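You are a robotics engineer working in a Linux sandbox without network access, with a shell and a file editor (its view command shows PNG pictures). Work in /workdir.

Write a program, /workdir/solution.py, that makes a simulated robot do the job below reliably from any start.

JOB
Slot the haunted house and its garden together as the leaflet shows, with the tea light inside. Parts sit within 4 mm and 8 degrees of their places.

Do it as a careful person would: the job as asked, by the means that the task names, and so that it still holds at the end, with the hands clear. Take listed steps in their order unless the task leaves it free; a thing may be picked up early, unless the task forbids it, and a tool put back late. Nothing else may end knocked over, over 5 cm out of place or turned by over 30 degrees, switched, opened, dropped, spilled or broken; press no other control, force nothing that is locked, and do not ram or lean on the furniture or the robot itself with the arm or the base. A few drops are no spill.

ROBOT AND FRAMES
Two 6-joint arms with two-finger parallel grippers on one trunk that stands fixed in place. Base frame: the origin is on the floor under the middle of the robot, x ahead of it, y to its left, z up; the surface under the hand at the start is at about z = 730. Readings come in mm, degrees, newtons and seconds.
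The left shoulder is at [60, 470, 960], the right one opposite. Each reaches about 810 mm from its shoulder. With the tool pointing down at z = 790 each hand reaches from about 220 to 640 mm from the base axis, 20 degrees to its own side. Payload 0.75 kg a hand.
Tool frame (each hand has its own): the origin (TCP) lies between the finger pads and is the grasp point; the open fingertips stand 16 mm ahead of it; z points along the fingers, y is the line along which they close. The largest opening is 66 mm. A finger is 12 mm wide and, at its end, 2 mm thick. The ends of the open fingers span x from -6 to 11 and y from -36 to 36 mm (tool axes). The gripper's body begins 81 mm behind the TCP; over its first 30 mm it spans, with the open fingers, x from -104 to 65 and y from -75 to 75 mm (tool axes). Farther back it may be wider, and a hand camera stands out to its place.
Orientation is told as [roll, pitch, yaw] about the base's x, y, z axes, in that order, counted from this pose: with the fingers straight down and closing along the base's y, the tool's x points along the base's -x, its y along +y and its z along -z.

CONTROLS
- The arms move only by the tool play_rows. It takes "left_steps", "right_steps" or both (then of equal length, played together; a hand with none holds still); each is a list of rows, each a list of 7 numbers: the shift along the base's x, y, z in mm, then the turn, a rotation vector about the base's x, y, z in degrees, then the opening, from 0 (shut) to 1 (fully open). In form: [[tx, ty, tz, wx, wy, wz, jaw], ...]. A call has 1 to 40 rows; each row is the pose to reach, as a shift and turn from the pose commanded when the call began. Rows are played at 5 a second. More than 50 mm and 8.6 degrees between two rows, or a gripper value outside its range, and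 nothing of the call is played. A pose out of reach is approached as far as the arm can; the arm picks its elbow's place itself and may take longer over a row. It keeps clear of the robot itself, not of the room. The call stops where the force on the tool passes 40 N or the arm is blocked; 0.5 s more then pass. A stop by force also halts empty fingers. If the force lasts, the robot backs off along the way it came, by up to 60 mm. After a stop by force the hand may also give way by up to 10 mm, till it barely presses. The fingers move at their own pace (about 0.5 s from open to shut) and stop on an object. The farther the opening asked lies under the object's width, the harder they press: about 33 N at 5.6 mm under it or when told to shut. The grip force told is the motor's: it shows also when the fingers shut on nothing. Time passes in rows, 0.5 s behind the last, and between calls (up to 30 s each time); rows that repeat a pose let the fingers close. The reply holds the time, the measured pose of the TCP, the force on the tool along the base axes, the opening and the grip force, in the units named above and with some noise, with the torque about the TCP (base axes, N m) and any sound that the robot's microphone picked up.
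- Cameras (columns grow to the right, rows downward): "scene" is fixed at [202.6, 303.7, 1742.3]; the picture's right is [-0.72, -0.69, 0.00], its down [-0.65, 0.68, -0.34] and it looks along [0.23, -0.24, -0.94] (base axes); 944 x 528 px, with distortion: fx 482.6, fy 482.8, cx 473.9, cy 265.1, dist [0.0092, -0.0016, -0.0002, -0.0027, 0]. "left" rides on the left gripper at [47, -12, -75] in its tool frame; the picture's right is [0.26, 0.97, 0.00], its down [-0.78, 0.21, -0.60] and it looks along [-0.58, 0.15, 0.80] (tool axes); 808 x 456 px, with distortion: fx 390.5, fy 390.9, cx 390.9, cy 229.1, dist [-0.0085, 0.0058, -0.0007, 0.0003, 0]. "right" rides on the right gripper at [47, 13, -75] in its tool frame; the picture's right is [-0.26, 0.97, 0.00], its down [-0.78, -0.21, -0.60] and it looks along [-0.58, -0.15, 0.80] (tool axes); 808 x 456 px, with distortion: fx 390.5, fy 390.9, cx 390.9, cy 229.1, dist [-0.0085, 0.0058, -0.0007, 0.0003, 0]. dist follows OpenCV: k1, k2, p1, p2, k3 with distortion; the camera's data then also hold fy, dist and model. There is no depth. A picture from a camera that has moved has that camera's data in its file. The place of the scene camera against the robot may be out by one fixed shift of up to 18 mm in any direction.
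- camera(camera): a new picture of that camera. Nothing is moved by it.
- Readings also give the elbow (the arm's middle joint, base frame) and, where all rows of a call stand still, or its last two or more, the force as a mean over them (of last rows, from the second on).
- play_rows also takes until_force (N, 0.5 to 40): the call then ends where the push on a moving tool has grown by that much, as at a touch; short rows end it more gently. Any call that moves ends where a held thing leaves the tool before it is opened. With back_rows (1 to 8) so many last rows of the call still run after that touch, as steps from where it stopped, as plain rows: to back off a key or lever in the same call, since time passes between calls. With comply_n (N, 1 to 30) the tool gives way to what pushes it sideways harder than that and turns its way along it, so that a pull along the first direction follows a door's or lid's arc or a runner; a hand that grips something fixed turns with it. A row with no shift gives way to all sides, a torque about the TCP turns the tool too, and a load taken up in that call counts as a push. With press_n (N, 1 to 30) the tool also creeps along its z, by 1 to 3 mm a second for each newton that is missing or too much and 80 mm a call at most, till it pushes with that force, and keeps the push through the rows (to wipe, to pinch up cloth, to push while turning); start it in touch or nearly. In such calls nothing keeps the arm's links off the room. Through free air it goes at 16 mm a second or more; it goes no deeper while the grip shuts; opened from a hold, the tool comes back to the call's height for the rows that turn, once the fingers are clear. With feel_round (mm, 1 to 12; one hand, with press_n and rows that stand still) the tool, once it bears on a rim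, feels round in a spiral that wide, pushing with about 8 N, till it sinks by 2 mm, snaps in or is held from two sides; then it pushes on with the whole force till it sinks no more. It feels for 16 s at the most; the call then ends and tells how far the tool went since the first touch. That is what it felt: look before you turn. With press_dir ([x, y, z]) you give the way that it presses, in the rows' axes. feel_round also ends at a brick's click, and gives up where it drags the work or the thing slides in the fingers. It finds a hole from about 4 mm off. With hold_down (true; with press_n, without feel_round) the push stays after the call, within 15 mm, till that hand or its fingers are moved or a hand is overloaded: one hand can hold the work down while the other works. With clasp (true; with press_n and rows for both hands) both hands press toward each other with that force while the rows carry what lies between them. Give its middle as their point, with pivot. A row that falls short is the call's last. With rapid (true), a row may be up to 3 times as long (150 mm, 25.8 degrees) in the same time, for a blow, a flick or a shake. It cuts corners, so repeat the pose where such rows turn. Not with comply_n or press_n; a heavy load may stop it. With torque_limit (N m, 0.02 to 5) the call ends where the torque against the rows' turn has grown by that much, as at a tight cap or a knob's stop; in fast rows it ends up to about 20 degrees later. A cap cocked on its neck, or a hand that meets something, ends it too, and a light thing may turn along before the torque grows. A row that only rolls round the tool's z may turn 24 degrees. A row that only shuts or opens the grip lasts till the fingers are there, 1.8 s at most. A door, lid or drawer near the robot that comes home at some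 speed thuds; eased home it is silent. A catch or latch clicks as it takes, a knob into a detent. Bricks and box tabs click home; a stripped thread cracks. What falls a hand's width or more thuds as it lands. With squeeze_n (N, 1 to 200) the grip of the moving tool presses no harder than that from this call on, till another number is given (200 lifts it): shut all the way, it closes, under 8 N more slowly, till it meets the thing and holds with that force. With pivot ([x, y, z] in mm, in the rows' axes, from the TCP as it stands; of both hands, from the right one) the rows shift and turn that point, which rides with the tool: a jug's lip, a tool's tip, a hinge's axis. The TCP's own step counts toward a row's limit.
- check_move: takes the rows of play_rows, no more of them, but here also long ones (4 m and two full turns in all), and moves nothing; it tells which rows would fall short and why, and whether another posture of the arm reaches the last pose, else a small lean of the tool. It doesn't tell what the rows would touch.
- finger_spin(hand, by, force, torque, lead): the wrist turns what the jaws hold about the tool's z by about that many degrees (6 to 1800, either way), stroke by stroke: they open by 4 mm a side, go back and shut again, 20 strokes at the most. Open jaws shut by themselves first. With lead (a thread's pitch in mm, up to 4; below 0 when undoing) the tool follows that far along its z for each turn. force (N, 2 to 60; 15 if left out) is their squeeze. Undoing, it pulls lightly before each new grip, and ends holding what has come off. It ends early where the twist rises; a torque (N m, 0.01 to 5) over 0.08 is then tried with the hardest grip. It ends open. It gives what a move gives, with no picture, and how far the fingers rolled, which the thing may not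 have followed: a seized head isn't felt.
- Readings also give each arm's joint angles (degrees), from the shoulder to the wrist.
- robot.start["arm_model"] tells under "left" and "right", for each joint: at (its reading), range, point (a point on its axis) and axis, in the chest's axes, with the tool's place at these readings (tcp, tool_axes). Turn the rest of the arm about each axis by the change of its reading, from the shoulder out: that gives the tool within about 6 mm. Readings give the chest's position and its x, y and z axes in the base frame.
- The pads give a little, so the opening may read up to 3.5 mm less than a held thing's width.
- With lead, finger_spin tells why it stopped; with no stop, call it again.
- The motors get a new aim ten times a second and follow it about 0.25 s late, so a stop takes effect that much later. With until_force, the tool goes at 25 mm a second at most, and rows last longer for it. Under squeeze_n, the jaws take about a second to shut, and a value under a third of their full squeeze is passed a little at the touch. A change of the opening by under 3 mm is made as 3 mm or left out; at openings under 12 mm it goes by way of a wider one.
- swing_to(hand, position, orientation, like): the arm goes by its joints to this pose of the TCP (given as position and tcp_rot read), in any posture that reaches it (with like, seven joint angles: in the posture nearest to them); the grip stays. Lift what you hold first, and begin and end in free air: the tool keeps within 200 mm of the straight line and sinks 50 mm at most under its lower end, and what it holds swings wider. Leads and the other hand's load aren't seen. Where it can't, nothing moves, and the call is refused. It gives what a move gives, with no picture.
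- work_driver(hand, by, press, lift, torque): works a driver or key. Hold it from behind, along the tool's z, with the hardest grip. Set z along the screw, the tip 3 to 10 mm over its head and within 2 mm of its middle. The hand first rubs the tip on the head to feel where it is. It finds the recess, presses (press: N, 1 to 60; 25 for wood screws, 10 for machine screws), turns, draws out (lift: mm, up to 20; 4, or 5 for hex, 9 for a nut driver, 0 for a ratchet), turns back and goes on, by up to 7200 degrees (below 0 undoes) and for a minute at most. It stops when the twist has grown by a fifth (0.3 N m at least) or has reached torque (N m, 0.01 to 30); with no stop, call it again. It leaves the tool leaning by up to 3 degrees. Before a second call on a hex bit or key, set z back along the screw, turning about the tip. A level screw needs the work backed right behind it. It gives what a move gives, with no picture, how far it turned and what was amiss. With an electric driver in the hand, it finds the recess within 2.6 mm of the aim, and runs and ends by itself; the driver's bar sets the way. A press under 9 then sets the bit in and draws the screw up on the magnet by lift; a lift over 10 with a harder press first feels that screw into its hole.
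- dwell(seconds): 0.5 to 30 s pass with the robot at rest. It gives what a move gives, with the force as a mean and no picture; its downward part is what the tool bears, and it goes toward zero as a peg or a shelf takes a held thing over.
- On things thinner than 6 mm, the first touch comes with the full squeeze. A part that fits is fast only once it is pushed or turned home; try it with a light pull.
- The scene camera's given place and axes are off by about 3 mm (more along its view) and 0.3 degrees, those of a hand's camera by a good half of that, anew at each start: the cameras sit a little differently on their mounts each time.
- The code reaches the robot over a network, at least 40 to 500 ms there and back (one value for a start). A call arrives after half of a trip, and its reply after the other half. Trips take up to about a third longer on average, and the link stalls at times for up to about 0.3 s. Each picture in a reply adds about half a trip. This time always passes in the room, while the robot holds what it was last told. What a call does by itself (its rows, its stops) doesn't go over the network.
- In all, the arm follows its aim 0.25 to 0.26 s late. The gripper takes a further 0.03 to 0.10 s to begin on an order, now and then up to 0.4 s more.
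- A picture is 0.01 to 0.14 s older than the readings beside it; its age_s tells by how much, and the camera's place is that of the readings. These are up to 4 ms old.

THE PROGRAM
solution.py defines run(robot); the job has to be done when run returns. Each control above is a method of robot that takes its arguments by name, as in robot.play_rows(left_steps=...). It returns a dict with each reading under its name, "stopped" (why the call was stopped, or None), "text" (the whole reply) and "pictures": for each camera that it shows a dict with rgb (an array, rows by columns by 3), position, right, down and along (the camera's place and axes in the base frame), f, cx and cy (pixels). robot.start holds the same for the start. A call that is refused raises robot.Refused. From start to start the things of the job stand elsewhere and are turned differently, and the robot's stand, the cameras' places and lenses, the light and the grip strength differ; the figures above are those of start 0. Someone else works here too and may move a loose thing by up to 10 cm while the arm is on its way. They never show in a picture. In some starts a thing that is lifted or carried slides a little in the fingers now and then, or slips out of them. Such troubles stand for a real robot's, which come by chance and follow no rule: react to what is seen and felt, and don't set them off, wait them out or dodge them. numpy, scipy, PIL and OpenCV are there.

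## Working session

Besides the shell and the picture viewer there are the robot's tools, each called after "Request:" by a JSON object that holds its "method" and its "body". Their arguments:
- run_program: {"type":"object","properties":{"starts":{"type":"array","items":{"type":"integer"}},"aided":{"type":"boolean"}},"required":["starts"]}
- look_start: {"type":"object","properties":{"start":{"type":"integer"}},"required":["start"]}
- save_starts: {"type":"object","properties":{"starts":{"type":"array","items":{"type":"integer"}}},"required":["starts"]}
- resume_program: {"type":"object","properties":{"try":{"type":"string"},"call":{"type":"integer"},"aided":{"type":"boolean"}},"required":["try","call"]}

Start 0 reads:
clock: 0.0
left_position: [261.7, 121.5, 1078.3]
left_tcp_rot: [0.6, 0.4, -0.1]
left_force: [-0.3, -0.6, 0.2]
left_ft_torque: [0.01, -0.02, -0.01]
left_grip_width: 66.0
left_grasp_force: 0.1
left_joint angles: [59.9, 9.2, 0.0, 74.7, 0.1, 96.8, 59.7]
left_elbow: [113.9, 377.9, 1247.1]
right_position: [337.4, -103.2, 1013.9]
right_tcp_rot: [-0.7, 0.5, 0.3]
right_force: [-0.3, 0.3, 1.1]
right_ft_torque: [0.01, -0.01, 0.0]
right_grip_width: 66.0
right_grasp_force: 0.0
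right_joint angles: [52.9, 20.9, 0.0, 70.1, 0.0, 89.9, 52.6]
right_elbow: [158.2, -340.1, 1219.0]
chest position: [-0.1, 0.0, 960.0]
chest axes: [[1.0, 0.0004, 0.0], [-0.0004, 1.0, 0.0], [0.0, 0.0, 1.0]]
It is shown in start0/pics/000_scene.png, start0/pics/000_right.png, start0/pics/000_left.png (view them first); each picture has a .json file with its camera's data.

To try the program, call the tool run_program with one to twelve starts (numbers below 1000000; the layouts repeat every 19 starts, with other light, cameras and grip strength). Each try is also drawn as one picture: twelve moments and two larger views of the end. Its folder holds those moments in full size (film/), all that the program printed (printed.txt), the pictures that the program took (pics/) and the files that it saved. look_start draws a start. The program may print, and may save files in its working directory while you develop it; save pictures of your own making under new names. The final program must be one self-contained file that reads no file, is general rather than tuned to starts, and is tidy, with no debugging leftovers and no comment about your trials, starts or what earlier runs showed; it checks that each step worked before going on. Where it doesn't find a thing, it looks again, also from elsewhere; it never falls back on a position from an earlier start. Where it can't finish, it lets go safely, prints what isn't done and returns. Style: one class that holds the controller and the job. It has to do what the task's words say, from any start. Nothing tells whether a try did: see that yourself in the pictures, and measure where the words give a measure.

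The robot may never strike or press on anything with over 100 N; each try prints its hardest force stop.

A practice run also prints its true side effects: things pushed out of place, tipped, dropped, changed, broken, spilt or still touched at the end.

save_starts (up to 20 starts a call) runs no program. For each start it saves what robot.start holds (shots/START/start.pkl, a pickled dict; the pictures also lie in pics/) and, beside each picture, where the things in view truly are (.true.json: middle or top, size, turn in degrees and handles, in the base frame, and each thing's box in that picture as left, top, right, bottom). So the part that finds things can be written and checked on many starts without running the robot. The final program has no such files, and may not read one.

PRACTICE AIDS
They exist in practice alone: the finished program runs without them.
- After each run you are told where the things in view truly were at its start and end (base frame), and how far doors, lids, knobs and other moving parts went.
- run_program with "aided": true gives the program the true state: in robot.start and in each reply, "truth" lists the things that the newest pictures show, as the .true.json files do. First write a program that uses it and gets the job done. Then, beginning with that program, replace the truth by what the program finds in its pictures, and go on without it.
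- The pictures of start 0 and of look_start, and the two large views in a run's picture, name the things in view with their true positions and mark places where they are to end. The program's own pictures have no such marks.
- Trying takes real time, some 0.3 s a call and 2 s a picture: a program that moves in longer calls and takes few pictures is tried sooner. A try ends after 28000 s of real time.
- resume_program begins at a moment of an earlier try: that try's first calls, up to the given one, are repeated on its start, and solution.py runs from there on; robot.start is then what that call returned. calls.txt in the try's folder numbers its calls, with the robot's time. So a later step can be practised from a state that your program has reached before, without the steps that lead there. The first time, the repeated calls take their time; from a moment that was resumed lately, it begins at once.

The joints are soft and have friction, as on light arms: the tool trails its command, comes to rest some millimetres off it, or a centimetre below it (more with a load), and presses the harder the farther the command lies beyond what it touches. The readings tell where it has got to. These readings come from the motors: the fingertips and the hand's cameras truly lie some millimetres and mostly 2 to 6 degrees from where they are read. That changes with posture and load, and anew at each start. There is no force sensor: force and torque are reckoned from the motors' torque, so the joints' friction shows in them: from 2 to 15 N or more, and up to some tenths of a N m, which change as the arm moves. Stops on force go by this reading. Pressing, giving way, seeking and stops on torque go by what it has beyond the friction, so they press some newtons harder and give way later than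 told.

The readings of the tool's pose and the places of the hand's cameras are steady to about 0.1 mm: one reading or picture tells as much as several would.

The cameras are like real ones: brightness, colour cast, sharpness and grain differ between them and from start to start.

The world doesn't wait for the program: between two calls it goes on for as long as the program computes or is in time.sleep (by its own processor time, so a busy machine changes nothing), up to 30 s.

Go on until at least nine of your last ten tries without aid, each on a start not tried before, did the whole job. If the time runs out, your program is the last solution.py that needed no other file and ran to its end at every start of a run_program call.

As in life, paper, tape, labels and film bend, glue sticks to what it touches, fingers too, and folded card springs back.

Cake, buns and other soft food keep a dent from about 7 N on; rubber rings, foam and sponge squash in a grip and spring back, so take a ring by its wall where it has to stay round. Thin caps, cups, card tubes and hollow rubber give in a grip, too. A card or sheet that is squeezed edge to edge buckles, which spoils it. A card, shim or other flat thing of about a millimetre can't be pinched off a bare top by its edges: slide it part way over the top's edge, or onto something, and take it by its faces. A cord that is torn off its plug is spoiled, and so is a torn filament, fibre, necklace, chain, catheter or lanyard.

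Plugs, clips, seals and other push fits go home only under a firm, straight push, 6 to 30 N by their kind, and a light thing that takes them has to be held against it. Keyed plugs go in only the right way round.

```bash
cd /workdir; ls -laR . | head -50; nproc; free -g; python3 -c "import cv2, numpy, scipy; print(cv2.__version__, numpy.__version__, scipy.__version__)"; python3 --version
```

```text
.:
total 16
drwxr-xr-x  4 agent agent 4096 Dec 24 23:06 .
drwxr-xr-x 22 root  root  4096 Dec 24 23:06 ..
drwxr-xr-x  2 agent agent 4096 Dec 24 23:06 pics
drwxr-xr-x  3 agent agent 4096 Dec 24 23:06 start0

./pics:
total 8
drwxr-xr-x 2 agent agent 4096 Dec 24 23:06 .
drwxr-xr-x 4 agent agent 4096 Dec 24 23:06 ..

./start0:
total 12
drwxr-xr-x 3 agent agent 4096 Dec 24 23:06 .
drwxr-xr-x 4 agent agent 4096 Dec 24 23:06 ..
drwxr-xr-x 2 agent agent 4096 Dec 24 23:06 pics

./start0/pics:
total 1820
drwxr-xr-x 2 agent agent   4096 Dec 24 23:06 .
drwxr-xr-x 3 agent agent   4096 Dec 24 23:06 ..
-rw-r--r-- 1 agent agent    274 Jan  1  1970 000_left.json
-rw-r--r-- 1 agent agent 568350 Jan  1  1970 000_left.png
-rw-r--r-- 1 agent agent    276 Jan  1  1970 000_right.json
-rw-r--r-- 1 agent agent 463591 Jan  1  1970 000_right.png
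-rw-r--r-- 1 agent agent    276 Jan  1  1970 000_scene.json
-rw-r--r-- 1 agent agent 805895 Jan  1  1970 000_scene.png
2
               total        used        free      shared  buff/cache   available
Mem:               3           0           3           0           0           3
Swap:              0           0           0
4.12.0 2.3.5 1.16.1
Python 3.13.15
```

View /workdir/start0/pics/000_scene.png

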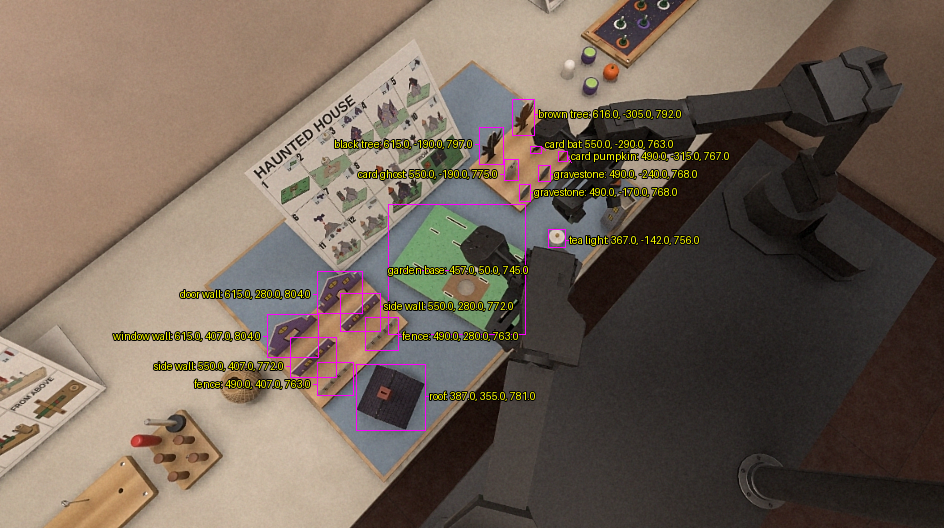

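View /workdir/start0/pics/000_right.png

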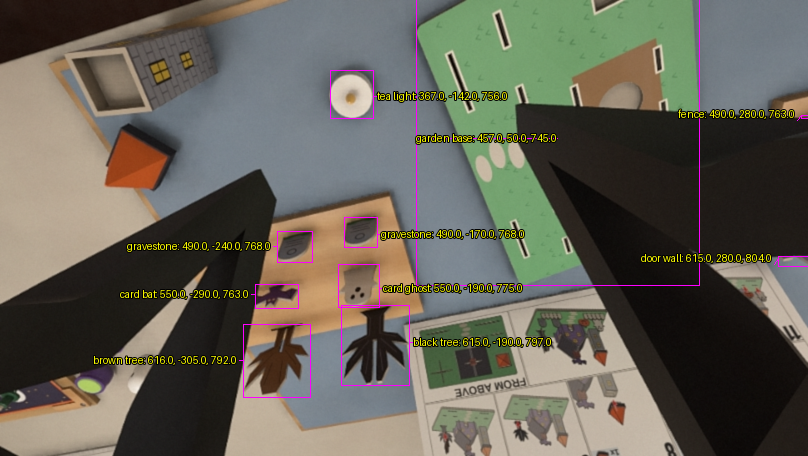

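View /workdir/start0/pics/000_left.png

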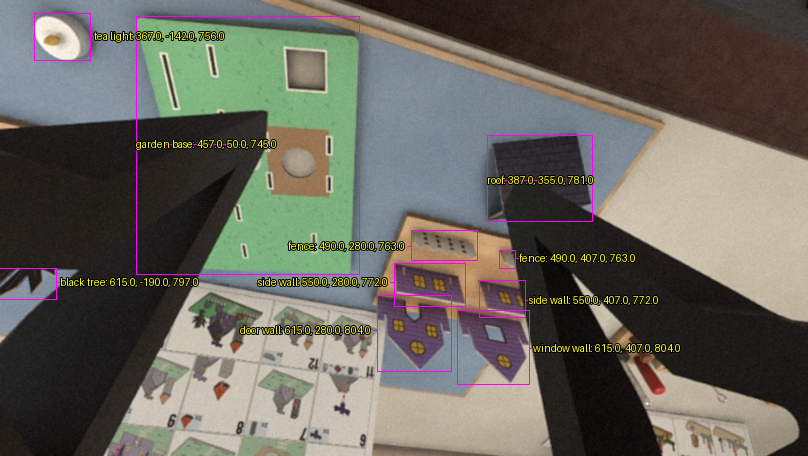

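Request:
{"method": "save_starts", "body": {"starts": [0,1,2,3,4,5,6,7,8,9,10,11,12,13,14,15,16,17,18]}}

```text
shots/0: start.pkl, pics/000_scene.true.json, pics/000_right.true.json, pics/000_left.true.json
shots/1: start.pkl, pics/000_scene.true.json, pics/000_right.true.json, pics/000_left.true.json
shots/2: start.pkl, pics/000_scene.true.json, pics/000_right.true.json, pics/000_left.true.json
shots/3: start.pkl, pics/000_scene.true.json, pics/000_right.true.json, pics/000_left.true.json
shots/4: start.pkl, pics/000_scene.true.json, pics/000_right.true.json, pics/000_left.true.json
shots/5: start.pkl, pics/000_scene.true.json, pics/000_right.true.json, pics/000_left.true.json
shots/6: start.pkl, pics/000_scene.true.json, pics/000_right.true.json, pics/000_left.true.json
shots/7: start.pkl, pics/000_scene.true.json, pics/000_right.true.json, pics/000_left.true.json
shots/8: start.pkl, pics/000_scene.true.json, pics/000_right.true.json, pics/000_left.true.json
shots/9: start.pkl, pics/000_scene.true.json, pics/000_right.true.json, pics/000_left.true.json
shots/10: start.pkl, pics/000_scene.true.json, pics/000_right.true.json, pics/000_left.true.json
shots/11: start.pkl, pics/000_scene.true.json, pics/000_right.true.json, pics/000_left.true.json
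shots/12: start.pkl, pics/000_scene.true.json, pics/000_right.true.json, pics/000_left.true.json
shots/13: start.pkl, pics/000_scene.true.json, pics/000_right.true.json, pics/000_left.true.json
shots/14: start.pkl, pics/000_scene.true.json, pics/000_right.true.json, pics/000_left.true.json
shots/15: start.pkl, pics/000_scene.true.json, pics/000_right.true.json, pics/000_left.true.json
shots/16: start.pkl, pics/000_scene.true.json, pics/000_right.true.json, pics/000_left.true.json
shots/17: start.pkl, pics/000_scene.true.json, pics/000_right.true.json, pics/000_left.true.json
shots/18: start.pkl, pics/000_scene.true.json, pics/000_right.true.json, pics/000_left.true.json
```

```bash
cd /workdir; cat start0/pics/*.json; ls -R shots | head -40
```

```text
{"position": [215.8, 108.3, 1154.7], "right": [-0.2542, 0.9671, 0.0114], "down": [0.7804, 0.1982, 0.593], "along": [0.5712, 0.1597, -0.8051], "f": 390.5, "cx": 390.9, "cy": 229.1, "fy": 390.9, "dist": [-0.0085, 0.0058, -0.0007, 0.0003, 0], "model": "radial", "age_s": 0.122}{"position": [290.4, -91.2, 1089.3], "right": [0.2509, 0.9679, -0.0149], "down": [0.7814, -0.1934, 0.5933], "along": [0.5713, -0.1605, -0.8048], "f": 390.5, "cx": 390.9, "cy": 229.1, "fy": 390.9, "dist": [-0.0085, 0.0058, -0.0007, 0.0003, 0], "model": "radial", "age_s": 0.12}{"position": [202.6, 303.7, 1742.3], "right": [-0.7243, -0.6895, 0.0], "down": [-0.6494, 0.6822, -0.336], "along": [0.2316, -0.2433, -0.9419], "f": 482.6, "cx": 473.9, "cy": 265.1, "fy": 482.8, "dist": [0.0092, -0.0016, -0.0002, -0.0027, 0], "model": "radial", "age_s": 0.114}shots:
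0
1
10
11
12
13
14
15
16
17
18
2
3
4
5
6
7
8
9

shots/0:
pics
start.pkl

shots/0/pics:
000_left.json
000_left.png
000_left.true.json
000_right.json
000_right.png
000_right.true.json
000_scene.json
000_scene.png
000_scene.true.json

shots/1:
pics
start.pkl
```

```bash
cd /workdir; cat shots/0/pics/000_scene.true.json; echo; cat shots/0/pics/000_right.true.json; echo; python3 -c "
import pickle
d=pickle.load(open('shots/0/start.pkl','rb'))
for k,v in d.items():
    if k=='pictures':
        for c,p in v.items(): print(c,{a:(b if a!='rgb' else b.shape) for a,b in p.items()})
    else: print(k,':',v)
"
```

```text
{"time_s": 0.0, "things": [{"name": "garden base", "centre": [457.0, 50.0, 745.0], "size": [300.0, 200.0, 12.0], "yaw": 12.0, "tilt": 0, "foot_top_z": [739.0, 751.0], "box": [388, 204, 525, 334]}, {"name": "door wall", "centre": [615.0, 280.0, 804.0], "size": [108.0, 3.0, 124.0], "yaw": -90.0, "tilt": 0, "foot_top_z": [742.0, 866.0], "box": [317, 271, 362, 313]}, {"name": "window wall", "centre": [615.0, 407.0, 804.0], "size": [108.0, 3.0, 124.0], "yaw": -90.0, "tilt": 0, "foot_top_z": [742.0, 866.0], "box": [267, 314, 318, 357]}, {"name": "side wall", "centre": [550.0, 280.0, 772.0], "size": [94.0, 3.0, 63.0], "yaw": -90.0, "tilt": 0, "foot_top_z": [741.0, 804.0], "box": [340, 293, 380, 331]}, {"name": "side wall", "centre": [550.0, 407.0, 772.0], "size": [94.0, 3.0, 63.0], "yaw": -90.0, "tilt": 0, "foot_top_z": [741.0, 804.0], "box": [290, 337, 336, 377]}, {"name": "black tree", "centre": [615.0, -190.0, 797.0], "size": [76.0, 3.0, 111.0], "yaw": -90.0, "tilt": 0, "foot_top_z": [742.0, 853.0], "box": [479, 127, 503, 164]}, {"name": "brown tree", "centre": [616.0, -305.0, 792.0], "size": [76.0, 3.0, 102.0], "yaw": -90.0, "tilt": 1, "foot_top_z": [741.0, 843.0],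 "box": [512, 99, 534, 135]}, {"name": "card ghost", "centre": [550.0, -190.0, 775.0], "size": [44.0, 3.0, 67.0], "yaw": -90.0, "tilt": 0, "foot_top_z": [742.0, 809.0], "box": [504, 159, 518, 180]}, {"name": "card pumpkin", "centre": [490.0, -315.0, 767.0], "size": [46.0, 3.0, 50.0], "yaw": -90.0, "tilt": 0, "foot_top_z": [742.0, 792.0], "box": [558, 151, 567, 161]}, {"name": "gravestone", "centre": [490.0, -170.0, 768.0], "size": [32.0, 3.0, 52.0], "yaw": -90.0, "tilt": 0, "foot_top_z": [742.0, 794.0], "box": [519, 184, 530, 201]}, {"name": "gravestone", "centre": [490.0, -240.0, 768.0], "size": [32.0, 3.0, 52.0], "yaw": -90.0, "tilt": 0, "foot_top_z": [742.0, 794.0], "box": [538, 165, 550, 181]}, {"name": "fence", "centre": [490.0, 280.0, 763.0], "size": [86.0, 3.0, 42.0], "yaw": -90.0, "tilt": 0, "foot_top_z": [742.0, 784.0], "box": [365, 317, 398, 350]}, {"name": "fence", "centre": [490.0, 407.0, 763.0], "size": [86.0, 3.0, 42.0], "yaw": -90.0, "tilt": 0, "foot_top_z": [742.0, 784.0], "box": [317, 362, 353, 395]}, {"name": "card bat", "centre": [550.0, -290.0, 763.0], "size": [58.0, 3.0, 42.0], "yaw": -90.0, "tilt": 0, "foot_top_z": [742.0, 784.0], "box": [530, 146, 541, 153]}, {"name": "tea light", "centre": [367.0, -142.0, 756.0], "size": [36.0, 36.0, 35.0], "yaw": 148.0, "tilt": 0, "foot_top_z": [739.0, 774.0], "box": [548, 229, 565, 247]}, {"name": "roof", "centre": [387.0, 355.0, 781.0], "size": [108.0, 96.0, 84.0], "yaw": 22.0, "tilt": 0, "foot_top_z": [739.0, 823.0], "box": [356, 364, 425, 430]}]}
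{"time_s": 0.0, "things": [{"name": "garden base", "centre": [457.0, 50.0, 745.0], "size": [300.0, 200.0, 12.0], "yaw": 12.0, "tilt": 0, "foot_top_z": [739.0, 751.0], "box": [416, -8, 699, 285]}, {"name": "door wall", "centre": [615.0, 280.0, 804.0], "size": [108.0, 3.0, 124.0], "yaw": -90.0, "tilt": 0, "foot_top_z": [742.0, 866.0], "box": [778, 256, 811, 266]}, {"name": "window wall", "centre": [615.0, 407.0, 804.0], "size": [108.0, 3.0, 124.0], "yaw": -90.0, "tilt": 0, "foot_top_z": [742.0, 866.0]}, {"name": "side wall", "centre": [550.0, 280.0, 772.0], "size": [94.0, 3.0, 63.0], "yaw": -90.0, "tilt": 0, "foot_top_z": [741.0, 804.0]}, {"name": "side wall", "centre": [550.0, 407.0, 772.0], "size": [94.0, 3.0, 63.0], "yaw": -90.0, "tilt": 0, "foot_top_z": [741.0, 804.0]}, {"name": "black tree", "centre": [615.0, -190.0, 797.0], "size": [76.0, 3.0, 111.0], "yaw": -90.0, "tilt": 0, "foot_top_z": [742.0, 853.0], "box": [341, 305, 409, 385]}, {"name": "brown tree", "centre": [616.0, -305.0, 792.0], "size": [76.0, 3.0, 102.0], "yaw": -90.0, "tilt": 1, "foot_top_z": [741.0, 843.0], "box": [243, 324, 310, 397]}, {"name": "card ghost", "centre": [550.0, -190.0, 775.0], "size": [44.0, 3.0, 67.0], "yaw": -90.0, "tilt": 0, "foot_top_z": [742.0, 809.0], "box": [338, 264, 379, 307]}, {"name": "card pumpkin", "centre": [490.0, -315.0, 767.0], "size": [46.0, 3.0, 50.0], "yaw": -90.0, "tilt": 0, "foot_top_z": [742.0, 792.0]}, {"name": "gravestone", "centre": [490.0, -170.0, 768.0], "size": [32.0, 3.0, 52.0], "yaw": -90.0, "tilt": 0, "foot_top_z": [742.0, 794.0], "box": [344, 217, 377, 247]}, {"name": "gravestone", "centre": [490.0, -240.0, 768.0], "size": [32.0, 3.0, 52.0], "yaw": -90.0, "tilt": 0, "foot_top_z": [742.0, 794.0], "box": [277, 231, 312, 262]}, {"name": "fence", "centre": [490.0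, 280.0, 763.0], "size": [86.0, 3.0, 42.0], "yaw": -90.0, "tilt": 0, "foot_top_z": [742.0, 784.0], "box": [801, 115, 812, 118]}, {"name": "fence", "centre": [490.0, 407.0, 763.0], "size": [86.0, 3.0, 42.0], "yaw": -90.0, "tilt": 0, "foot_top_z": [742.0, 784.0]}, {"name": "card bat", "centre": [550.0, -290.0, 763.0], "size": [58.0, 3.0, 42.0], "yaw": -90.0, "tilt": 0, "foot_top_z": [742.0, 784.0], "box": [255, 284, 298, 308]}, {"name": "tea light", "centre": [367.0, -142.0, 756.0], "size": [36.0, 36.0, 35.0], "yaw": 148.0, "tilt": 0, "foot_top_z": [739.0, 774.0], "box": [330, 70, 373, 118]}, {"name": "roof", "centre": [387.0, 355.0, 781.0], "size": [108.0, 96.0, 84.0], "yaw": 22.0, "tilt": 0, "foot_top_z": [739.0, 823.0]}]}
stopped : None
text : clock: 0.0
left_position: [261.7, 121.5, 1078.3]
left_tcp_rot: [0.6, 0.4, -0.1]
left_force: [-0.3, -0.6, 0.2]
left_ft_torque: [0.01, -0.02, -0.01]
left_grip_width: 66.0
left_grasp_force: 0.1
left_joint angles: [59.9, 9.2, 0.0, 74.7, 0.1, 96.8, 59.7]
left_elbow: [113.9, 377.9, 1247.1]
right_position: [337.4, -103.2, 1013.9]
right_tcp_rot: [-0.7, 0.5, 0.3]
right_force: [-0.3, 0.3, 1.1]
right_ft_torque: [0.01, -0.01, 0.0]
right_grip_width: 66.0
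right_grasp_force: 0.0
right_joint angles: [52.9, 20.9, 0.0, 70.1, 0.0, 89.9, 52.6]
right_elbow: [158.2, -340.1, 1219.0]
chest position: [-0.1, 0.0, 960.0]
chest axes: [[1.0, 0.0004, 0.0], [-0.0004, 1.0, 0.0], [0.0, 0.0, 1.0]]
clock : 0.0
left_position : [261.7, 121.5, 1078.3]
left_tcp_rot : [0.6, 0.4, -0.1]
left_force : [-0.3, -0.6, 0.2]
left_ft_torque : [0.01, -0.02, -0.01]
left_grip_width : 66.0
left_grasp_force : 0.1
left_joint angles : [59.9, 9.2, 0.0, 74.7, 0.1, 96.8, 59.7]
left_elbow : [113.9, 377.9, 1247.1]
right_position : [337.4, -103.2, 1013.9]
right_tcp_rot : [-0.7, 0.5, 0.3]
right_force : [-0.3, 0.3, 1.1]
right_ft_torque : [0.01, -0.01, 0.0]
right_grip_width : 66.0
right_grasp_force : 0.0
right_joint angles : [52.9, 20.9, 0.0, 70.1, 0.0, 89.9, 52.6]
right_elbow : [158.2, -340.1, 1219.0]
chest position : [-0.1, 0.0, 960.0]
chest axes : [[1.0, 0.0004, 0.0], [-0.0004, 1.0, 0.0], [0.0, 0.0, 1.0]]
scene {'position': array([ 202.6,  303.7, 1742.3]), 'right': array([-0.7243, -0.6895,  0.    ]), 'down': array([-0.6494,  0.6822, -0.336 ]), 'along': array([ 0.2316, -0.2433, -0.9419]), 'f': 482.6, 'cx': 473.9, 'cy': 265.1, 'fy': 482.8, 'dist': array([ 0.0092, -0.0016, -0.0002, -0.0027,  0.    ]), 'model': 'radial', 'age_s': 0.114, 'rgb': (528, 944, 3)}
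right {'position': array([ 290.4,  -91.2, 1089.3]), 'right': array([ 0.2509,  0.9679, -0.0149]), 'down': array([ 0.7814, -0.1934,  0.5933]), 'along': array([ 0.5713, -0.1605, -0.8048]), 'f': 390.5, 'cx': 390.9, 'cy': 229.1, 'fy': 390.9, 'dist': array([-0.0085,  0.0058, -0.0007,  0.0003,  0.    ]), 'model': 'radial', 'age_s': 0.12, 'rgb': (456, 808, 3)}
left {'position': array([ 215.8,  108.3, 1154.7]), 'right': array([-0.2542,  0.9671,  0.0114]), 'down': array([0.7804, 0.1982, 0.593 ]), 'along': array([ 0.5712,  0.1597, -0.8051]), 'f': 390.5, 'cx': 390.9, 'cy': 229.1, 'fy': 390.9, 'dist': array([-0.0085,  0.0058, -0.0007,  0.0003,  0.    ]), 'model': 'radial', 'age_s': 0.122, 'rgb': (456, 808, 3)}
arm_model : {'left': {'at': [59.89, 9.25, 0.0, 74.73, 0.11, 96.79, 59.72], 'range': [[-175.0, 175.0], [-104.0, 70.0], [0.0, 0.0], [2.0, 178.0], [-175.0, 175.0], [-105.0, 126.0], [-175.0, 175.0]], 'point': [[60.0, 470.0, -48.0], [60.0, 470.0, 0.0], [60.0, 470.0, 0.0], [113.7, 377.5, 286.5], [213.5, 205.4, 307.5], [263.4, 119.4, 318.0], [262.5, 120.5, 213.3]], 'axis': [[0.0, 0.0, -1.0], [0.865, 0.5017, 0.0], [0.0, 0.0, 0.0], [0.865, 0.5017, 0.0], [-0.499, 0.8603, -0.1049], [0.8651, 0.5016, -0.0019], [0.0084, -0.0106, 0.9999]], 'slides': [False, False, False, False, False, False, False], 'tcp': [261.8, 121.5, 118.3], 'tool_axes': [[-1.0, 0.0022, 0.0076], [0.0023, 0.9999, 0.0105], [-0.0076, 0.0106, -0.9999]]}, 'right': {'at': [52.93, 20.91, 0.0, 70.09, -0.04, 89.88, 52.63], 'range': [[-175.0, 175.0], [-104.0, 70.0], [0.0, 0.0], [2.0, 178.0], [-175.0, 175.0], [-105.0, 126.0], [-175.0, 175.0]], 'point': [[60.0, -470.0, -48.0], [60.0, -470.0, 0.0], [60.0, -470.0, 0.0], [158.1, -340.2, 259.0], [278.6, -180.6, 255.5], [338.9, -100.9, 253.8], [338.0, -102.2, 149.0]], 'axis': [[0.0, 0.0,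 1.0], [-0.7979, 0.6028, 0.0], [0.0, 0.0, 0.0], [-0.7979, 0.6028, 0.0], [0.6027, 0.7978, -0.0175], [-0.7979, 0.6028, -0.0008], [-0.0087, -0.0127, -0.9999]], 'slides': [False, False, False, False, False, False, False], 'tcp': [337.2, -103.4, 54.0], 'tool_axes': [[-1.0, -0.0044, 0.0079], [-0.0045, 0.9999, -0.0127], [-0.0079, -0.0127, -0.9999]]}}
```

View /workdir/shots/0/pics/000_scene.png

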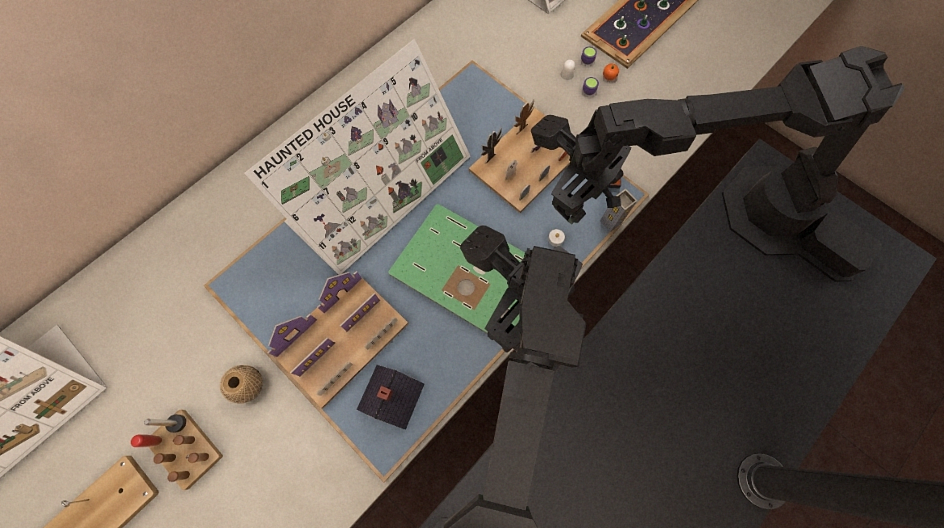

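```bash
cd /workdir; cat > tab.py <<'E'
import json,glob,pickle
for s in range(19):
    things={}
    for c in ['scene','left','right']:
        d=json.load(open(f'shots/{s}/pics/000_{c}.true.json'))
        for t in d['things']:
            things[(t['name'],tuple(t['centre']))]=t
    st=pickle.load(open(f'shots/{s}/start.pkl','rb'))
    print('== start',s,st['left_position'],st['right_position'],st['chest position'],st['pictures']['scene']['position'], st['pictures']['scene']['rgb'].shape,st['pictures']['left']['rgb'].shape, st['pictures']['left']['f'])
    print('; '.join(f"{t['name']} {[int(v) for v in t['centre']]} {t['yaw']:.0f}" for t in things.values()))
E
python3 tab.py
```

```text
== start 0 [261.7, 121.5, 1078.3] [337.4, -103.2, 1013.9] [-0.1, 0.0, 960.0] [ 202.6  303.7 1742.3] (528, 944, 3) (456, 808, 3) 390.5
garden base [457, 50, 745] 12; door wall [615, 280, 804] -90; window wall [615, 407, 804] -90; side wall [550, 280, 772] -90; side wall [550, 407, 772] -90; black tree [615, -190, 797] -90; brown tree [616, -305, 792] -90; card ghost [550, -190, 775] -90; card pumpkin [490, -315, 767] -90; gravestone [490, -170, 768] -90; gravestone [490, -240, 768] -90; fence [490, 280, 763] -90; fence [490, 407, 763] -90; card bat [550, -290, 763] -90; tea light [367, -142, 756] 148; roof [387, 355, 781] 22
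== start 1 [371.7, 189.6, 1008.9] [339.3, -94.8, 1013.0] [0.1, 0.1, 960.0] [-306.2  769.4 2207.1] (528, 944, 3) (456, 808, 3) 390.5
garden base [430, 42, 745] -90; door wall [560, 277, 804] -90; window wall [560, 404, 804] -90; side wall [495, 277, 772] -90; side wall [495, 404, 772] -90; black tree [559, -193, 797] -90; brown tree [560, -308, 792] -90; card ghost [494, -193, 775] -90; card pumpkin [434, -318, 767] -90; gravestone [434, -173, 768] -90; gravestone [434, -243, 768] -90; fence [435, 277, 763] -90; fence [435, 404, 763] -90; card bat [494, -293, 763] -90; tea light [281, -13, 756] 29; roof [306, 295, 781] -64
== start 2 [339.0, 95.0, 1006.6] [344.7, -235.8, 1038.2] [-0.1, -0.1, 960.1] [ 261.1  230.6 1727.6] (528, 944, 3) (456, 808, 3) 390.5
garden base [508, -53, 745] -92; door wall [645, 178, 804] -92; window wall [648, 305, 804] -92; side wall [580, 180, 772] -92; side wall [583, 307, 772] -92; black tree [631, -292, 797] -92; brown tree [628, -407, 792] -92; card ghost [566, -290, 775] -92; card pumpkin [502, -413, 767] -92; gravestone [506, -268, 768] -92; gravestone [504, -338, 768] -92; fence [520, 182, 763] -92; fence [524, 309, 763] -92; card bat [563, -390, 763] -92; tea light [387, -255, 756] 16; roof [410, 288, 781] 50
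== start 3 [373.3, 185.8, 1021.0] [318.3, -152.2, 1018.7] [-0.2, -0.0, 960.0] [-210.1  667.  1792.9] (528, 944, 3) (456, 808, 3) 390.5
garden base [485, 45, 745] -90; door wall [615, 280, 804] -90; window wall [615, 407, 804] -90; side wall [550, 280, 772] -90; side wall [550, 407, 772] -90; black tree [615, -190, 797] -90; brown tree [616, -305, 792] -90; card ghost [550, -190, 775] -90; card pumpkin [490, -315, 767] -90; gravestone [490, -170, 768] -90; gravestone [490, -240, 768] -90; fence [490, 280, 763] -90; fence [490, 407, 763] -90; card bat [550, -290, 763] -90; tea light [316, 29, 756] -157; roof [354, 316, 781] 103
== start 4 [330.3, 124.6, 1054.6] [309.3, -170.9, 1051.9] [0.1, 0.1, 960.1] [ 155.3  213.  1735.6] (528, 944, 3) (456, 808, 3) 390.5
garden base [438, -6, 745] -88; door wall [561, 233, 804] -88; window wall [557, 360, 804] -88; side wall [496, 231, 772] -88; side wall [492, 358, 772] -88; black tree [575, -237, 797] -88; brown tree [579, -352, 792] -88; card ghost [510, -239, 775] -88; card pumpkin [454, -366, 767] -88; gravestone [450, -221, 768] -88; gravestone [452, -291, 768] -88; fence [436, 229, 763] -88; fence [432, 356, 763] -88; card bat [513, -339, 763] -88; tea light [295, -90, 756] -110; roof [319, 292, 781] 43
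== start 5 [341.3, 87.9, 1009.4] [349.3, -229.1, 1078.4] [0.0, -0.0, 960.0] [  25.7 -358.8 2151.8] (528, 944, 3) (456, 808, 3) 390.5
garden base [453, -54, 745] -90; door wall [583, 181, 804] -90; window wall [584, 308, 804] -90; side wall [518, 181, 772] -90; side wall [519, 308, 772] -90; black tree [582, -289, 797] -90; brown tree [583, -404, 792] -90; card ghost [517, -289, 775] -90; card pumpkin [457, -414, 767] -90; gravestone [457, -269, 768] -90; gravestone [457, -339, 768] -90; fence [458, 181, 763] -90; card bat [517, -389, 763] -90; tea light [300, 43, 756] 77; roof [352, 289, 781] 71; tower [396, -572, 748] -78
== start 6 [287.9, 14.9, 1068.6] [403.8, -258.3, 977.3] [-0.1, -0.0, 960.0] [ -167.1 -1159.4  1550.5] (528, 944, 3) (456, 808, 3) 390.5
garden base [468, -105, 745] -89; door wall [595, 131, 804] -89; window wall [593, 258, 804] -89; side wall [530, 130, 772] -89; side wall [528, 257, 772] -89; black tree [601, -339, 797] -89; brown tree [603, -454, 792] -89; card ghost [536, -340, 775] -89; card pumpkin [477, -465, 767] -89; gravestone [475, -320, 768] -89; gravestone [476, -390, 768] -89; fence [470, 130, 763] -89; fence [468, 257, 763] -89; card bat [537, -440, 763] -89; tea light [417, -315, 756] -104; roof [345, 187, 781] 39
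== start 7 [322.6, 142.5, 1053.6] [375.8, -180.1, 996.4] [-0.2, -0.1, 960.1] [-432.8  804.8 2059.5] (528, 944, 3) (456, 808, 3) 390.5
garden base [481, -12, 745] 91; door wall [585, 230, 804] -90; window wall [585, 357, 804] -90; side wall [520, 230, 772] -90; side wall [520, 357, 772] -90; black tree [582, -240, 797] -90; brown tree [582, -355, 792] -90; card ghost [517, -240, 775] -90; card pumpkin [456, -365, 767] -90; gravestone [457, -220, 768] -90; gravestone [456, -290, 768] -90; fence [460, 230, 763] -90; fence [460, 357, 763] -90; card bat [516, -340, 763] -90; tea light [291, -181, 756] 59; roof [319, 306, 781] -120
== start 8 [389.2, 265.4, 1004.1] [332.5, -118.1, 1010.5] [0.0, -0.0, 960.0] [ 216.8 -695.4 1345.2] (528, 944, 3) (456, 808, 3) 390.5
garden base [449, 15, 745] -177; door wall [615, 280, 804] -90; window wall [615, 407, 804] -90; side wall [550, 280, 772] -90; side wall [550, 407, 772] -90; black tree [615, -190, 797] -90; brown tree [616, -305, 792] -90; card ghost [550, -190, 775] -90; card pumpkin [490, -315, 767] -90; gravestone [490, -170, 768] -90; gravestone [490, -240, 768] -90; fence [490, 280, 763] -90; fence [490, 407, 763] -90; card bat [550, -290, 763] -90; tea light [301, -173, 756] 103; roof [363, 410, 781] -29
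== start 9 [334.6, 110.7, 1032.5] [330.1, -124.0, 1020.5] [0.2, -0.1, 960.2] [ 260.3  680.3 1439.3] (528, 944, 3) (456, 808, 3) 390.5
garden base [460, -20, 745] 175; door wall [615, 230, 804] -90; window wall [615, 357, 804] -90; side wall [550, 230, 772] -90; side wall [550, 357, 772] -90; black tree [615, -240, 797] -90; brown tree [616, -355, 792] -90; card ghost [550, -240, 775] -90; card pumpkin [490, -365, 767] -90; gravestone [490, -220, 768] -90; gravestone [490, -290, 768] -90; fence [490, 230, 763] -90; fence [490, 357, 763] -90; card bat [550, -340, 763] -90; tea light [322, -213, 756] -131; roof [377, 335, 781] -69
== start 10 [423.6, 267.8, 988.8] [344.8, -69.4, 974.9] [-0.0, -0.0, 960.0] [ 255.4 -118.  1746.9] (528, 944, 3) (456, 808, 3) 390.5
garden base [523, 44, 745] -91; door wall [658, 276, 804] -91; window wall [661, 403, 804] -91; side wall [593, 277, 772] -91; side wall [596, 404, 772] -91; black tree [648, -194, 797] -91; brown tree [646, -309, 792] -91; card ghost [583, -193, 775] -91; card pumpkin [520, -317, 767] -91; gravestone [523, -172, 768] -91; gravestone [522, -242, 768] -91; fence [533, 278, 763] -91; fence [536, 405, 763] -91; card bat [580, -293, 763] -91; tea light [338, -7, 756] 37; roof [424, 301, 781] -91
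== start 11 [283.7, 53.7, 1070.4] [426.7, -370.3, 1016.1] [0.0, -0.1, 959.8] [ 298.7   97.4 1764.6] (528, 944, 3) (456, 808, 3) 390.5
garden base [535, -105, 745] -90; door wall [665, 130, 804] -90; window wall [665, 257, 804] -90; side wall [600, 130, 772] -90; side wall [600, 257, 772] -90; black tree [665, -340, 797] -90; brown tree [666, -455, 792] -90; card ghost [600, -340, 775] -90; card pumpkin [540, -465, 767] -90; gravestone [540, -320, 768] -90; gravestone [540, -390, 768] -90; fence [540, 130, 763] -90; fence [540, 257, 763] -90; card bat [600, -440, 763] -90; tea light [384, -314, 756] 81; roof [449, 271, 781] -97
== start 12 [411.6, 275.2, 1014.2] [333.7, -113.8, 1042.6] [-0.1, 0.0, 960.2] [ 221.3  349.9 1738.9] (528, 944, 3) (456, 808, 3) 390.5
garden base [476, 48, 745] -93; door wall [618, 276, 804] -93; window wall [625, 402, 804] -93; side wall [554, 279, 772] -93; side wall [560, 406, 772] -93; black tree [594, -194, 797] -93; brown tree [589, -309, 792] -93; card ghost [529, -190, 775] -93; card pumpkin [463, -312, 767] -93; gravestone [470, -167, 768] -93; gravestone [467, -237, 768] -93; fence [494, 282, 763] -93; fence [500, 409, 763] -93; card bat [524, -290, 763] -93; tea light [328, -12, 756] -45; roof [387, 437, 781] -46
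== start 13 [284.9, 45.9, 1048.5] [363.9, -297.5, 1053.4] [0.0, 0.2, 960.1] [ 231.9   25.9 1782.3] (528, 944, 3) (456, 808, 3) 390.5
garden base [485, -105, 745] -90; door wall [615, 130, 804] -90; window wall [615, 257, 804] -90; side wall [550, 130, 772] -90; side wall [550, 257, 772] -90; black tree [615, -340, 797] -90; brown tree [616, -455, 792] -90; card ghost [550, -340, 775] -90; card pumpkin [490, -465, 767] -90; gravestone [490, -320, 768] -90; gravestone [490, -390, 768] -90; fence [490, 130, 763] -90; fence [490, 257, 763] -90; card bat [550, -440, 763] -90; tea light [345, -340, 756] -174; roof [357, 121, 781] 2
== start 14 [349.8, 228.9, 1026.1] [352.4, -682.3, 972.9] [-0.0, -0.1, 960.1] [  57.1  185.2 2213.9] (528, 944, 3) (456, 808, 3) 390.5
garden base [484, 46, 745] -91; door wall [616, 280, 804] -91; window wall [618, 407, 804] -91; side wall [551, 280, 772] -91; side wall [553, 407, 772] -91; black tree [611, -190, 797] -91; brown tree [611, -305, 792] -91; card ghost [546, -190, 775] -91; card pumpkin [485, -314, 767] -91; gravestone [487, -169, 768] -91; gravestone [486, -239, 768] -91; fence [491, 281, 763] -91; fence [493, 408, 763] -91; card bat [545, -290, 763] -91; tea light [332, 144, 756] -94; roof [364, 378, 781] 135
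== start 15 [451.1, 269.8, 973.8] [344.1, -694.0, 979.1] [-0.0, -0.1, 960.0] [ 176.5 -129.7 1912.8] (528, 944, 3) (456, 808, 3) 390.5
garden base [482, 50, 745] -91; door wall [614, 283, 804] -91; window wall [616, 410, 804] -91; side wall [549, 284, 772] -91; side wall [551, 411, 772] -91; black tree [609, -187, 797] -91; brown tree [608, -302, 792] -91; card ghost [544, -186, 775] -91; card pumpkin [482, -310, 767] -91; gravestone [484, -165, 768] -91; gravestone [483, -235, 768] -91; fence [489, 285, 763] -91; fence [491, 412, 763] -91; card bat [543, -286, 763] -91; tea light [341, -166, 756] -19; roof [347, 341, 781] -107
== start 16 [361.1, 209.9, 1050.8] [381.5, -166.6, 979.8] [0.1, -0.1, 960.0] [  28.3  634.9 1907.4] (528, 944, 3) (456, 808, 3) 390.5
garden base [485, 45, 745] -90; door wall [615, 280, 804] -90; window wall [615, 407, 804] -90; side wall [550, 280, 772] -90; side wall [550, 407, 772] -90; black tree [615, -190, 797] -90; brown tree [616, -305, 792] -90; card ghost [550, -190, 775] -90; card pumpkin [490, -315, 767] -90; gravestone [490, -170, 768] -90; gravestone [490, -240, 768] -90; fence [490, 280, 763] -90; fence [490, 407, 763] -90; card bat [550, -290, 763] -90; tea light [310, -125, 756] -87; roof [373, 272, 781] 20
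== start 17 [275.0, 88.6, 1059.1] [469.0, -362.6, 1008.5] [-0.1, -0.0, 960.0] [  49.7  119.6 2057.8] (528, 944, 3) (456, 808, 3) 390.5
garden base [485, -105, 745] -90; door wall [615, 130, 804] -90; window wall [615, 257, 804] -90; side wall [550, 130, 772] -90; side wall [550, 257, 772] -90; black tree [615, -340, 797] -90; brown tree [616, -455, 792] -90; card ghost [550, -340, 775] -90; card pumpkin [490, -465, 767] -90; gravestone [490, -320, 768] -90; gravestone [490, -390, 768] -90; fence [490, 130, 763] -90; fence [490, 257, 763] -90; card bat [550, -440, 763] -90; tea light [315, -229, 756] -98; roof [370, 180, 781] -25
== start 18 [342.8, 81.5, 1018.3] [346.5, -233.7, 1064.6] [0.1, 0.1, 960.0] [ 212.4  167.1 1786.1] (528, 944, 3) (456, 808, 3) 390.5
garden base [475, -109, 745] -91; door wall [608, 125, 804] -91; window wall [610, 252, 804] -91; side wall [543, 126, 772] -91; side wall [545, 253, 772] -91; black tree [602, -345, 797] -91; brown tree [602, -460, 792] -91; card ghost [537, -344, 775] -91; gravestone [478, -324, 768] -91; gravestone [477, -394, 768] -91; fence [483, 126, 763] -91; fence [485, 253, 763] -91; card bat [536, -444, 763] -91; tea light [290, -285, 756] -132; roof [395, 298, 776] 92; tower [346, -382, 796] -46
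```

Request:
{"method": "look_start", "body": {"start": 5}}

```text
clock: 0.0
left_position: [341.3, 87.9, 1009.4]
left_tcp_rot: [0.7, 0.6, -0.2]
left_force: [-0.2, 0.0, -0.1]
left_ft_torque: [0.02, 0.02, 0.0]
left_grip_width: 65.9
left_grasp_force: 0.1
left_joint angles: [53.6, 24.3, 0.0, 65.6, 0.1, 91.0, 53.3]
left_elbow: [165.0, 326.9, 1208.9]
right_position: [349.3, -229.1, 1078.4]
right_tcp_rot: [-0.5, 0.7, 0.2]
right_force: [0.4, 0.8, 0.0]
right_ft_torque: [-0.01, -0.01, 0.01]
right_grip_width: 65.9
right_grasp_force: 0.0
right_joint angles: [39.8, 3.9, 0.0, 81.7, 0.1, 95.2, 39.6]
right_elbow: [121.8, -419.0, 1255.0]
chest position: [0.0, -0.0, 960.0]
chest axes: [[1.0, 0.0004, 0.0], [-0.0004, 1.0, 0.0], [0.0, 0.0, 1.0]]
pictures: runs/002_start5/pics/000_scene.png, runs/002_start5/pics/000_right.png, runs/002_start5/pics/000_left.png
```

Request:
{"method": "look_start", "body": {"start": 18}}

```text
clock: 0.0
left_position: [342.8, 81.5, 1018.3]
left_tcp_rot: [0.7, 0.6, -0.2]
left_force: [0.4, 0.1, -0.4]
left_ft_torque: [0.03, 0.0, 0.01]
left_grip_width: 65.9
left_grasp_force: 0.1
left_joint angles: [53.9, 25.9, 0.0, 61.4, 0.1, 93.7, 53.7]
left_elbow: [167.9, 321.0, 1204.0]
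right_position: [346.5, -233.7, 1064.6]
right_tcp_rot: [-0.6, 0.6, 0.1]
right_force: [-0.3, 0.3, -0.1]
right_ft_torque: [-0.02, 0.02, 0.01]
right_grip_width: 65.9
right_grasp_force: 0.0
right_joint angles: [39.5, 2.8, 0.0, 85.7, 0.0, 92.4, 39.4]
right_elbow: [116.8, -422.9, 1256.9]
chest position: [0.1, 0.1, 960.0]
chest axes: [[1.0, 0.0004, 0.0], [-0.0004, 1.0, 0.0], [0.0, 0.0, 1.0]]
pictures: runs/003_start18/pics/000_scene.png, runs/003_start18/pics/000_right.png, runs/003_start18/pics/000_left.png
```

View /workdir/runs/002_start5/pics/000_scene.png

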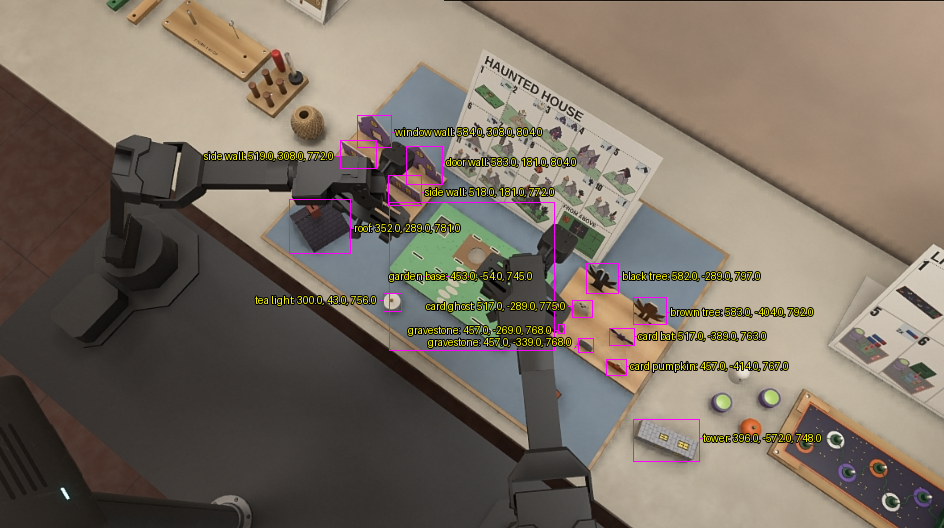

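View /workdir/runs/003_start18/pics/000_scene.png

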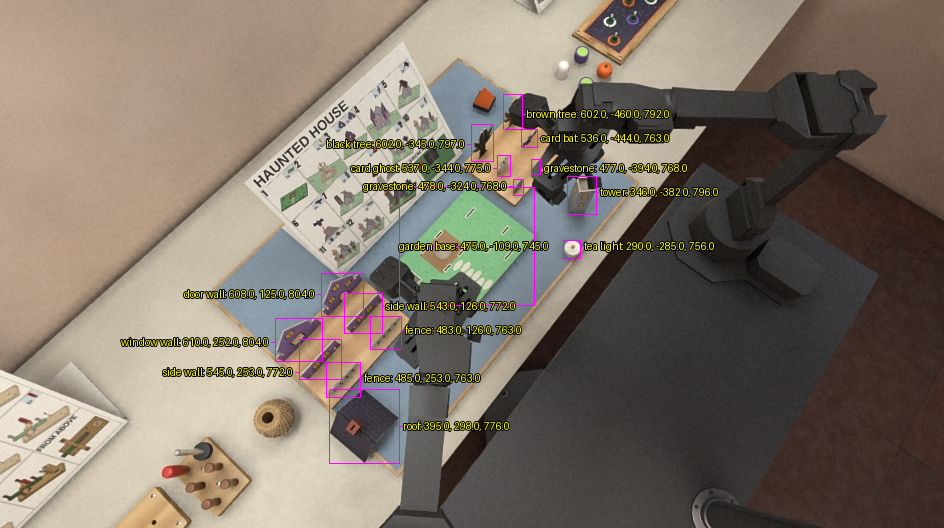

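```bash
cd /workdir; python3 - <<'E'
import cv2,numpy as np
ims=[cv2.imread(f'shots/{s}/pics/000_scene.png') for s in range(19)]
ims.append(np.zeros_like(ims[0]))
for k in range(2):
    rows=[np.hstack([cv2.resize(i,(630,352),interpolation=cv2.INTER_AREA) for i in ims[1+k*9+r*3:1+k*9+r*3+3]]) for r in range(3)]
    cv2.imwrite(f'pics/scenes{k}.png',np.vstack(rows))
E
grep -h -o '{"name": "tower[^}]*}' shots/*/pics/*.true.json | sort -u; grep -h -o '"name": "[^"]*"' shots/*/pics/*.true.json | sort | uniq -c;  grep -h -o '{"name": "roof[^}]*}' shots/18/pics/*.true.json
```

```text
{"name": "tower", "centre": [346.0, -382.0, 796.0], "size": [36.0, 36.0, 114.0], "yaw": -46.0, "tilt": 0, "foot_top_z": [739.0, 853.0], "box": [160, 39, 261, 136]}
{"name": "tower", "centre": [346.0, -382.0, 796.0], "size": [36.0, 36.0, 114.0], "yaw": -46.0, "tilt": 0, "foot_top_z": [739.0, 853.0], "box": [567, 176, 596, 214]}
{"name": "tower", "centre": [346.0, -382.0, 796.0], "size": [36.0, 36.0, 114.0], "yaw": -46.0, "tilt": 0, "foot_top_z": [739.0, 853.0]}
{"name": "tower", "centre": [396.0, -572.0, 748.0], "size": [36.0, 36.0, 114.0], "yaw": -78.0, "tilt": 90, "foot_top_z": [730.0, 766.0], "box": [55, 100, 165, 184]}
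{"name": "tower", "centre": [396.0, -572.0, 748.0], "size": [36.0, 36.0, 114.0], "yaw": -78.0, "tilt": 90, "foot_top_z": [730.0, 766.0], "box": [633, 419, 699, 461]}
{"name": "tower", "centre": [396.0, -572.0, 748.0], "size": [36.0, 36.0, 114.0], "yaw": -78.0, "tilt": 90, "foot_top_z": [730.0, 766.0]}
     57 "name": "black tree"
     57 "name": "brown tree"
     57 "name": "card bat"
     57 "name": "card ghost"
     54 "name": "card pumpkin"
     57 "name": "door wall"
    111 "name": "fence"
     57 "name": "garden base"
    114 "name": "gravestone"
     57 "name": "roof"
    114 "name": "side wall"
     57 "name": "tea light"
      6 "name": "tower"
     57 "name": "window wall"
{"name": "roof", "centre": [395.0, 298.0, 776.0], "size": [108.0, 96.0, 84.0], "yaw": 92.0, "tilt": 5, "foot_top_z": [730.0, 823.0], "box": [507, 61, 652, 197]}
{"name": "roof", "centre": [395.0, 298.0, 776.0], "size": [108.0, 96.0, 84.0], "yaw": 92.0, "tilt": 5, "foot_top_z": [730.0, 823.0]}
{"name": "roof", "centre": [395.0, 298.0, 776.0], "size": [108.0, 96.0, 84.0], "yaw": 92.0, "tilt": 5, "foot_top_z": [730.0, 823.0], "box": [329, 389, 399, 463]}
```

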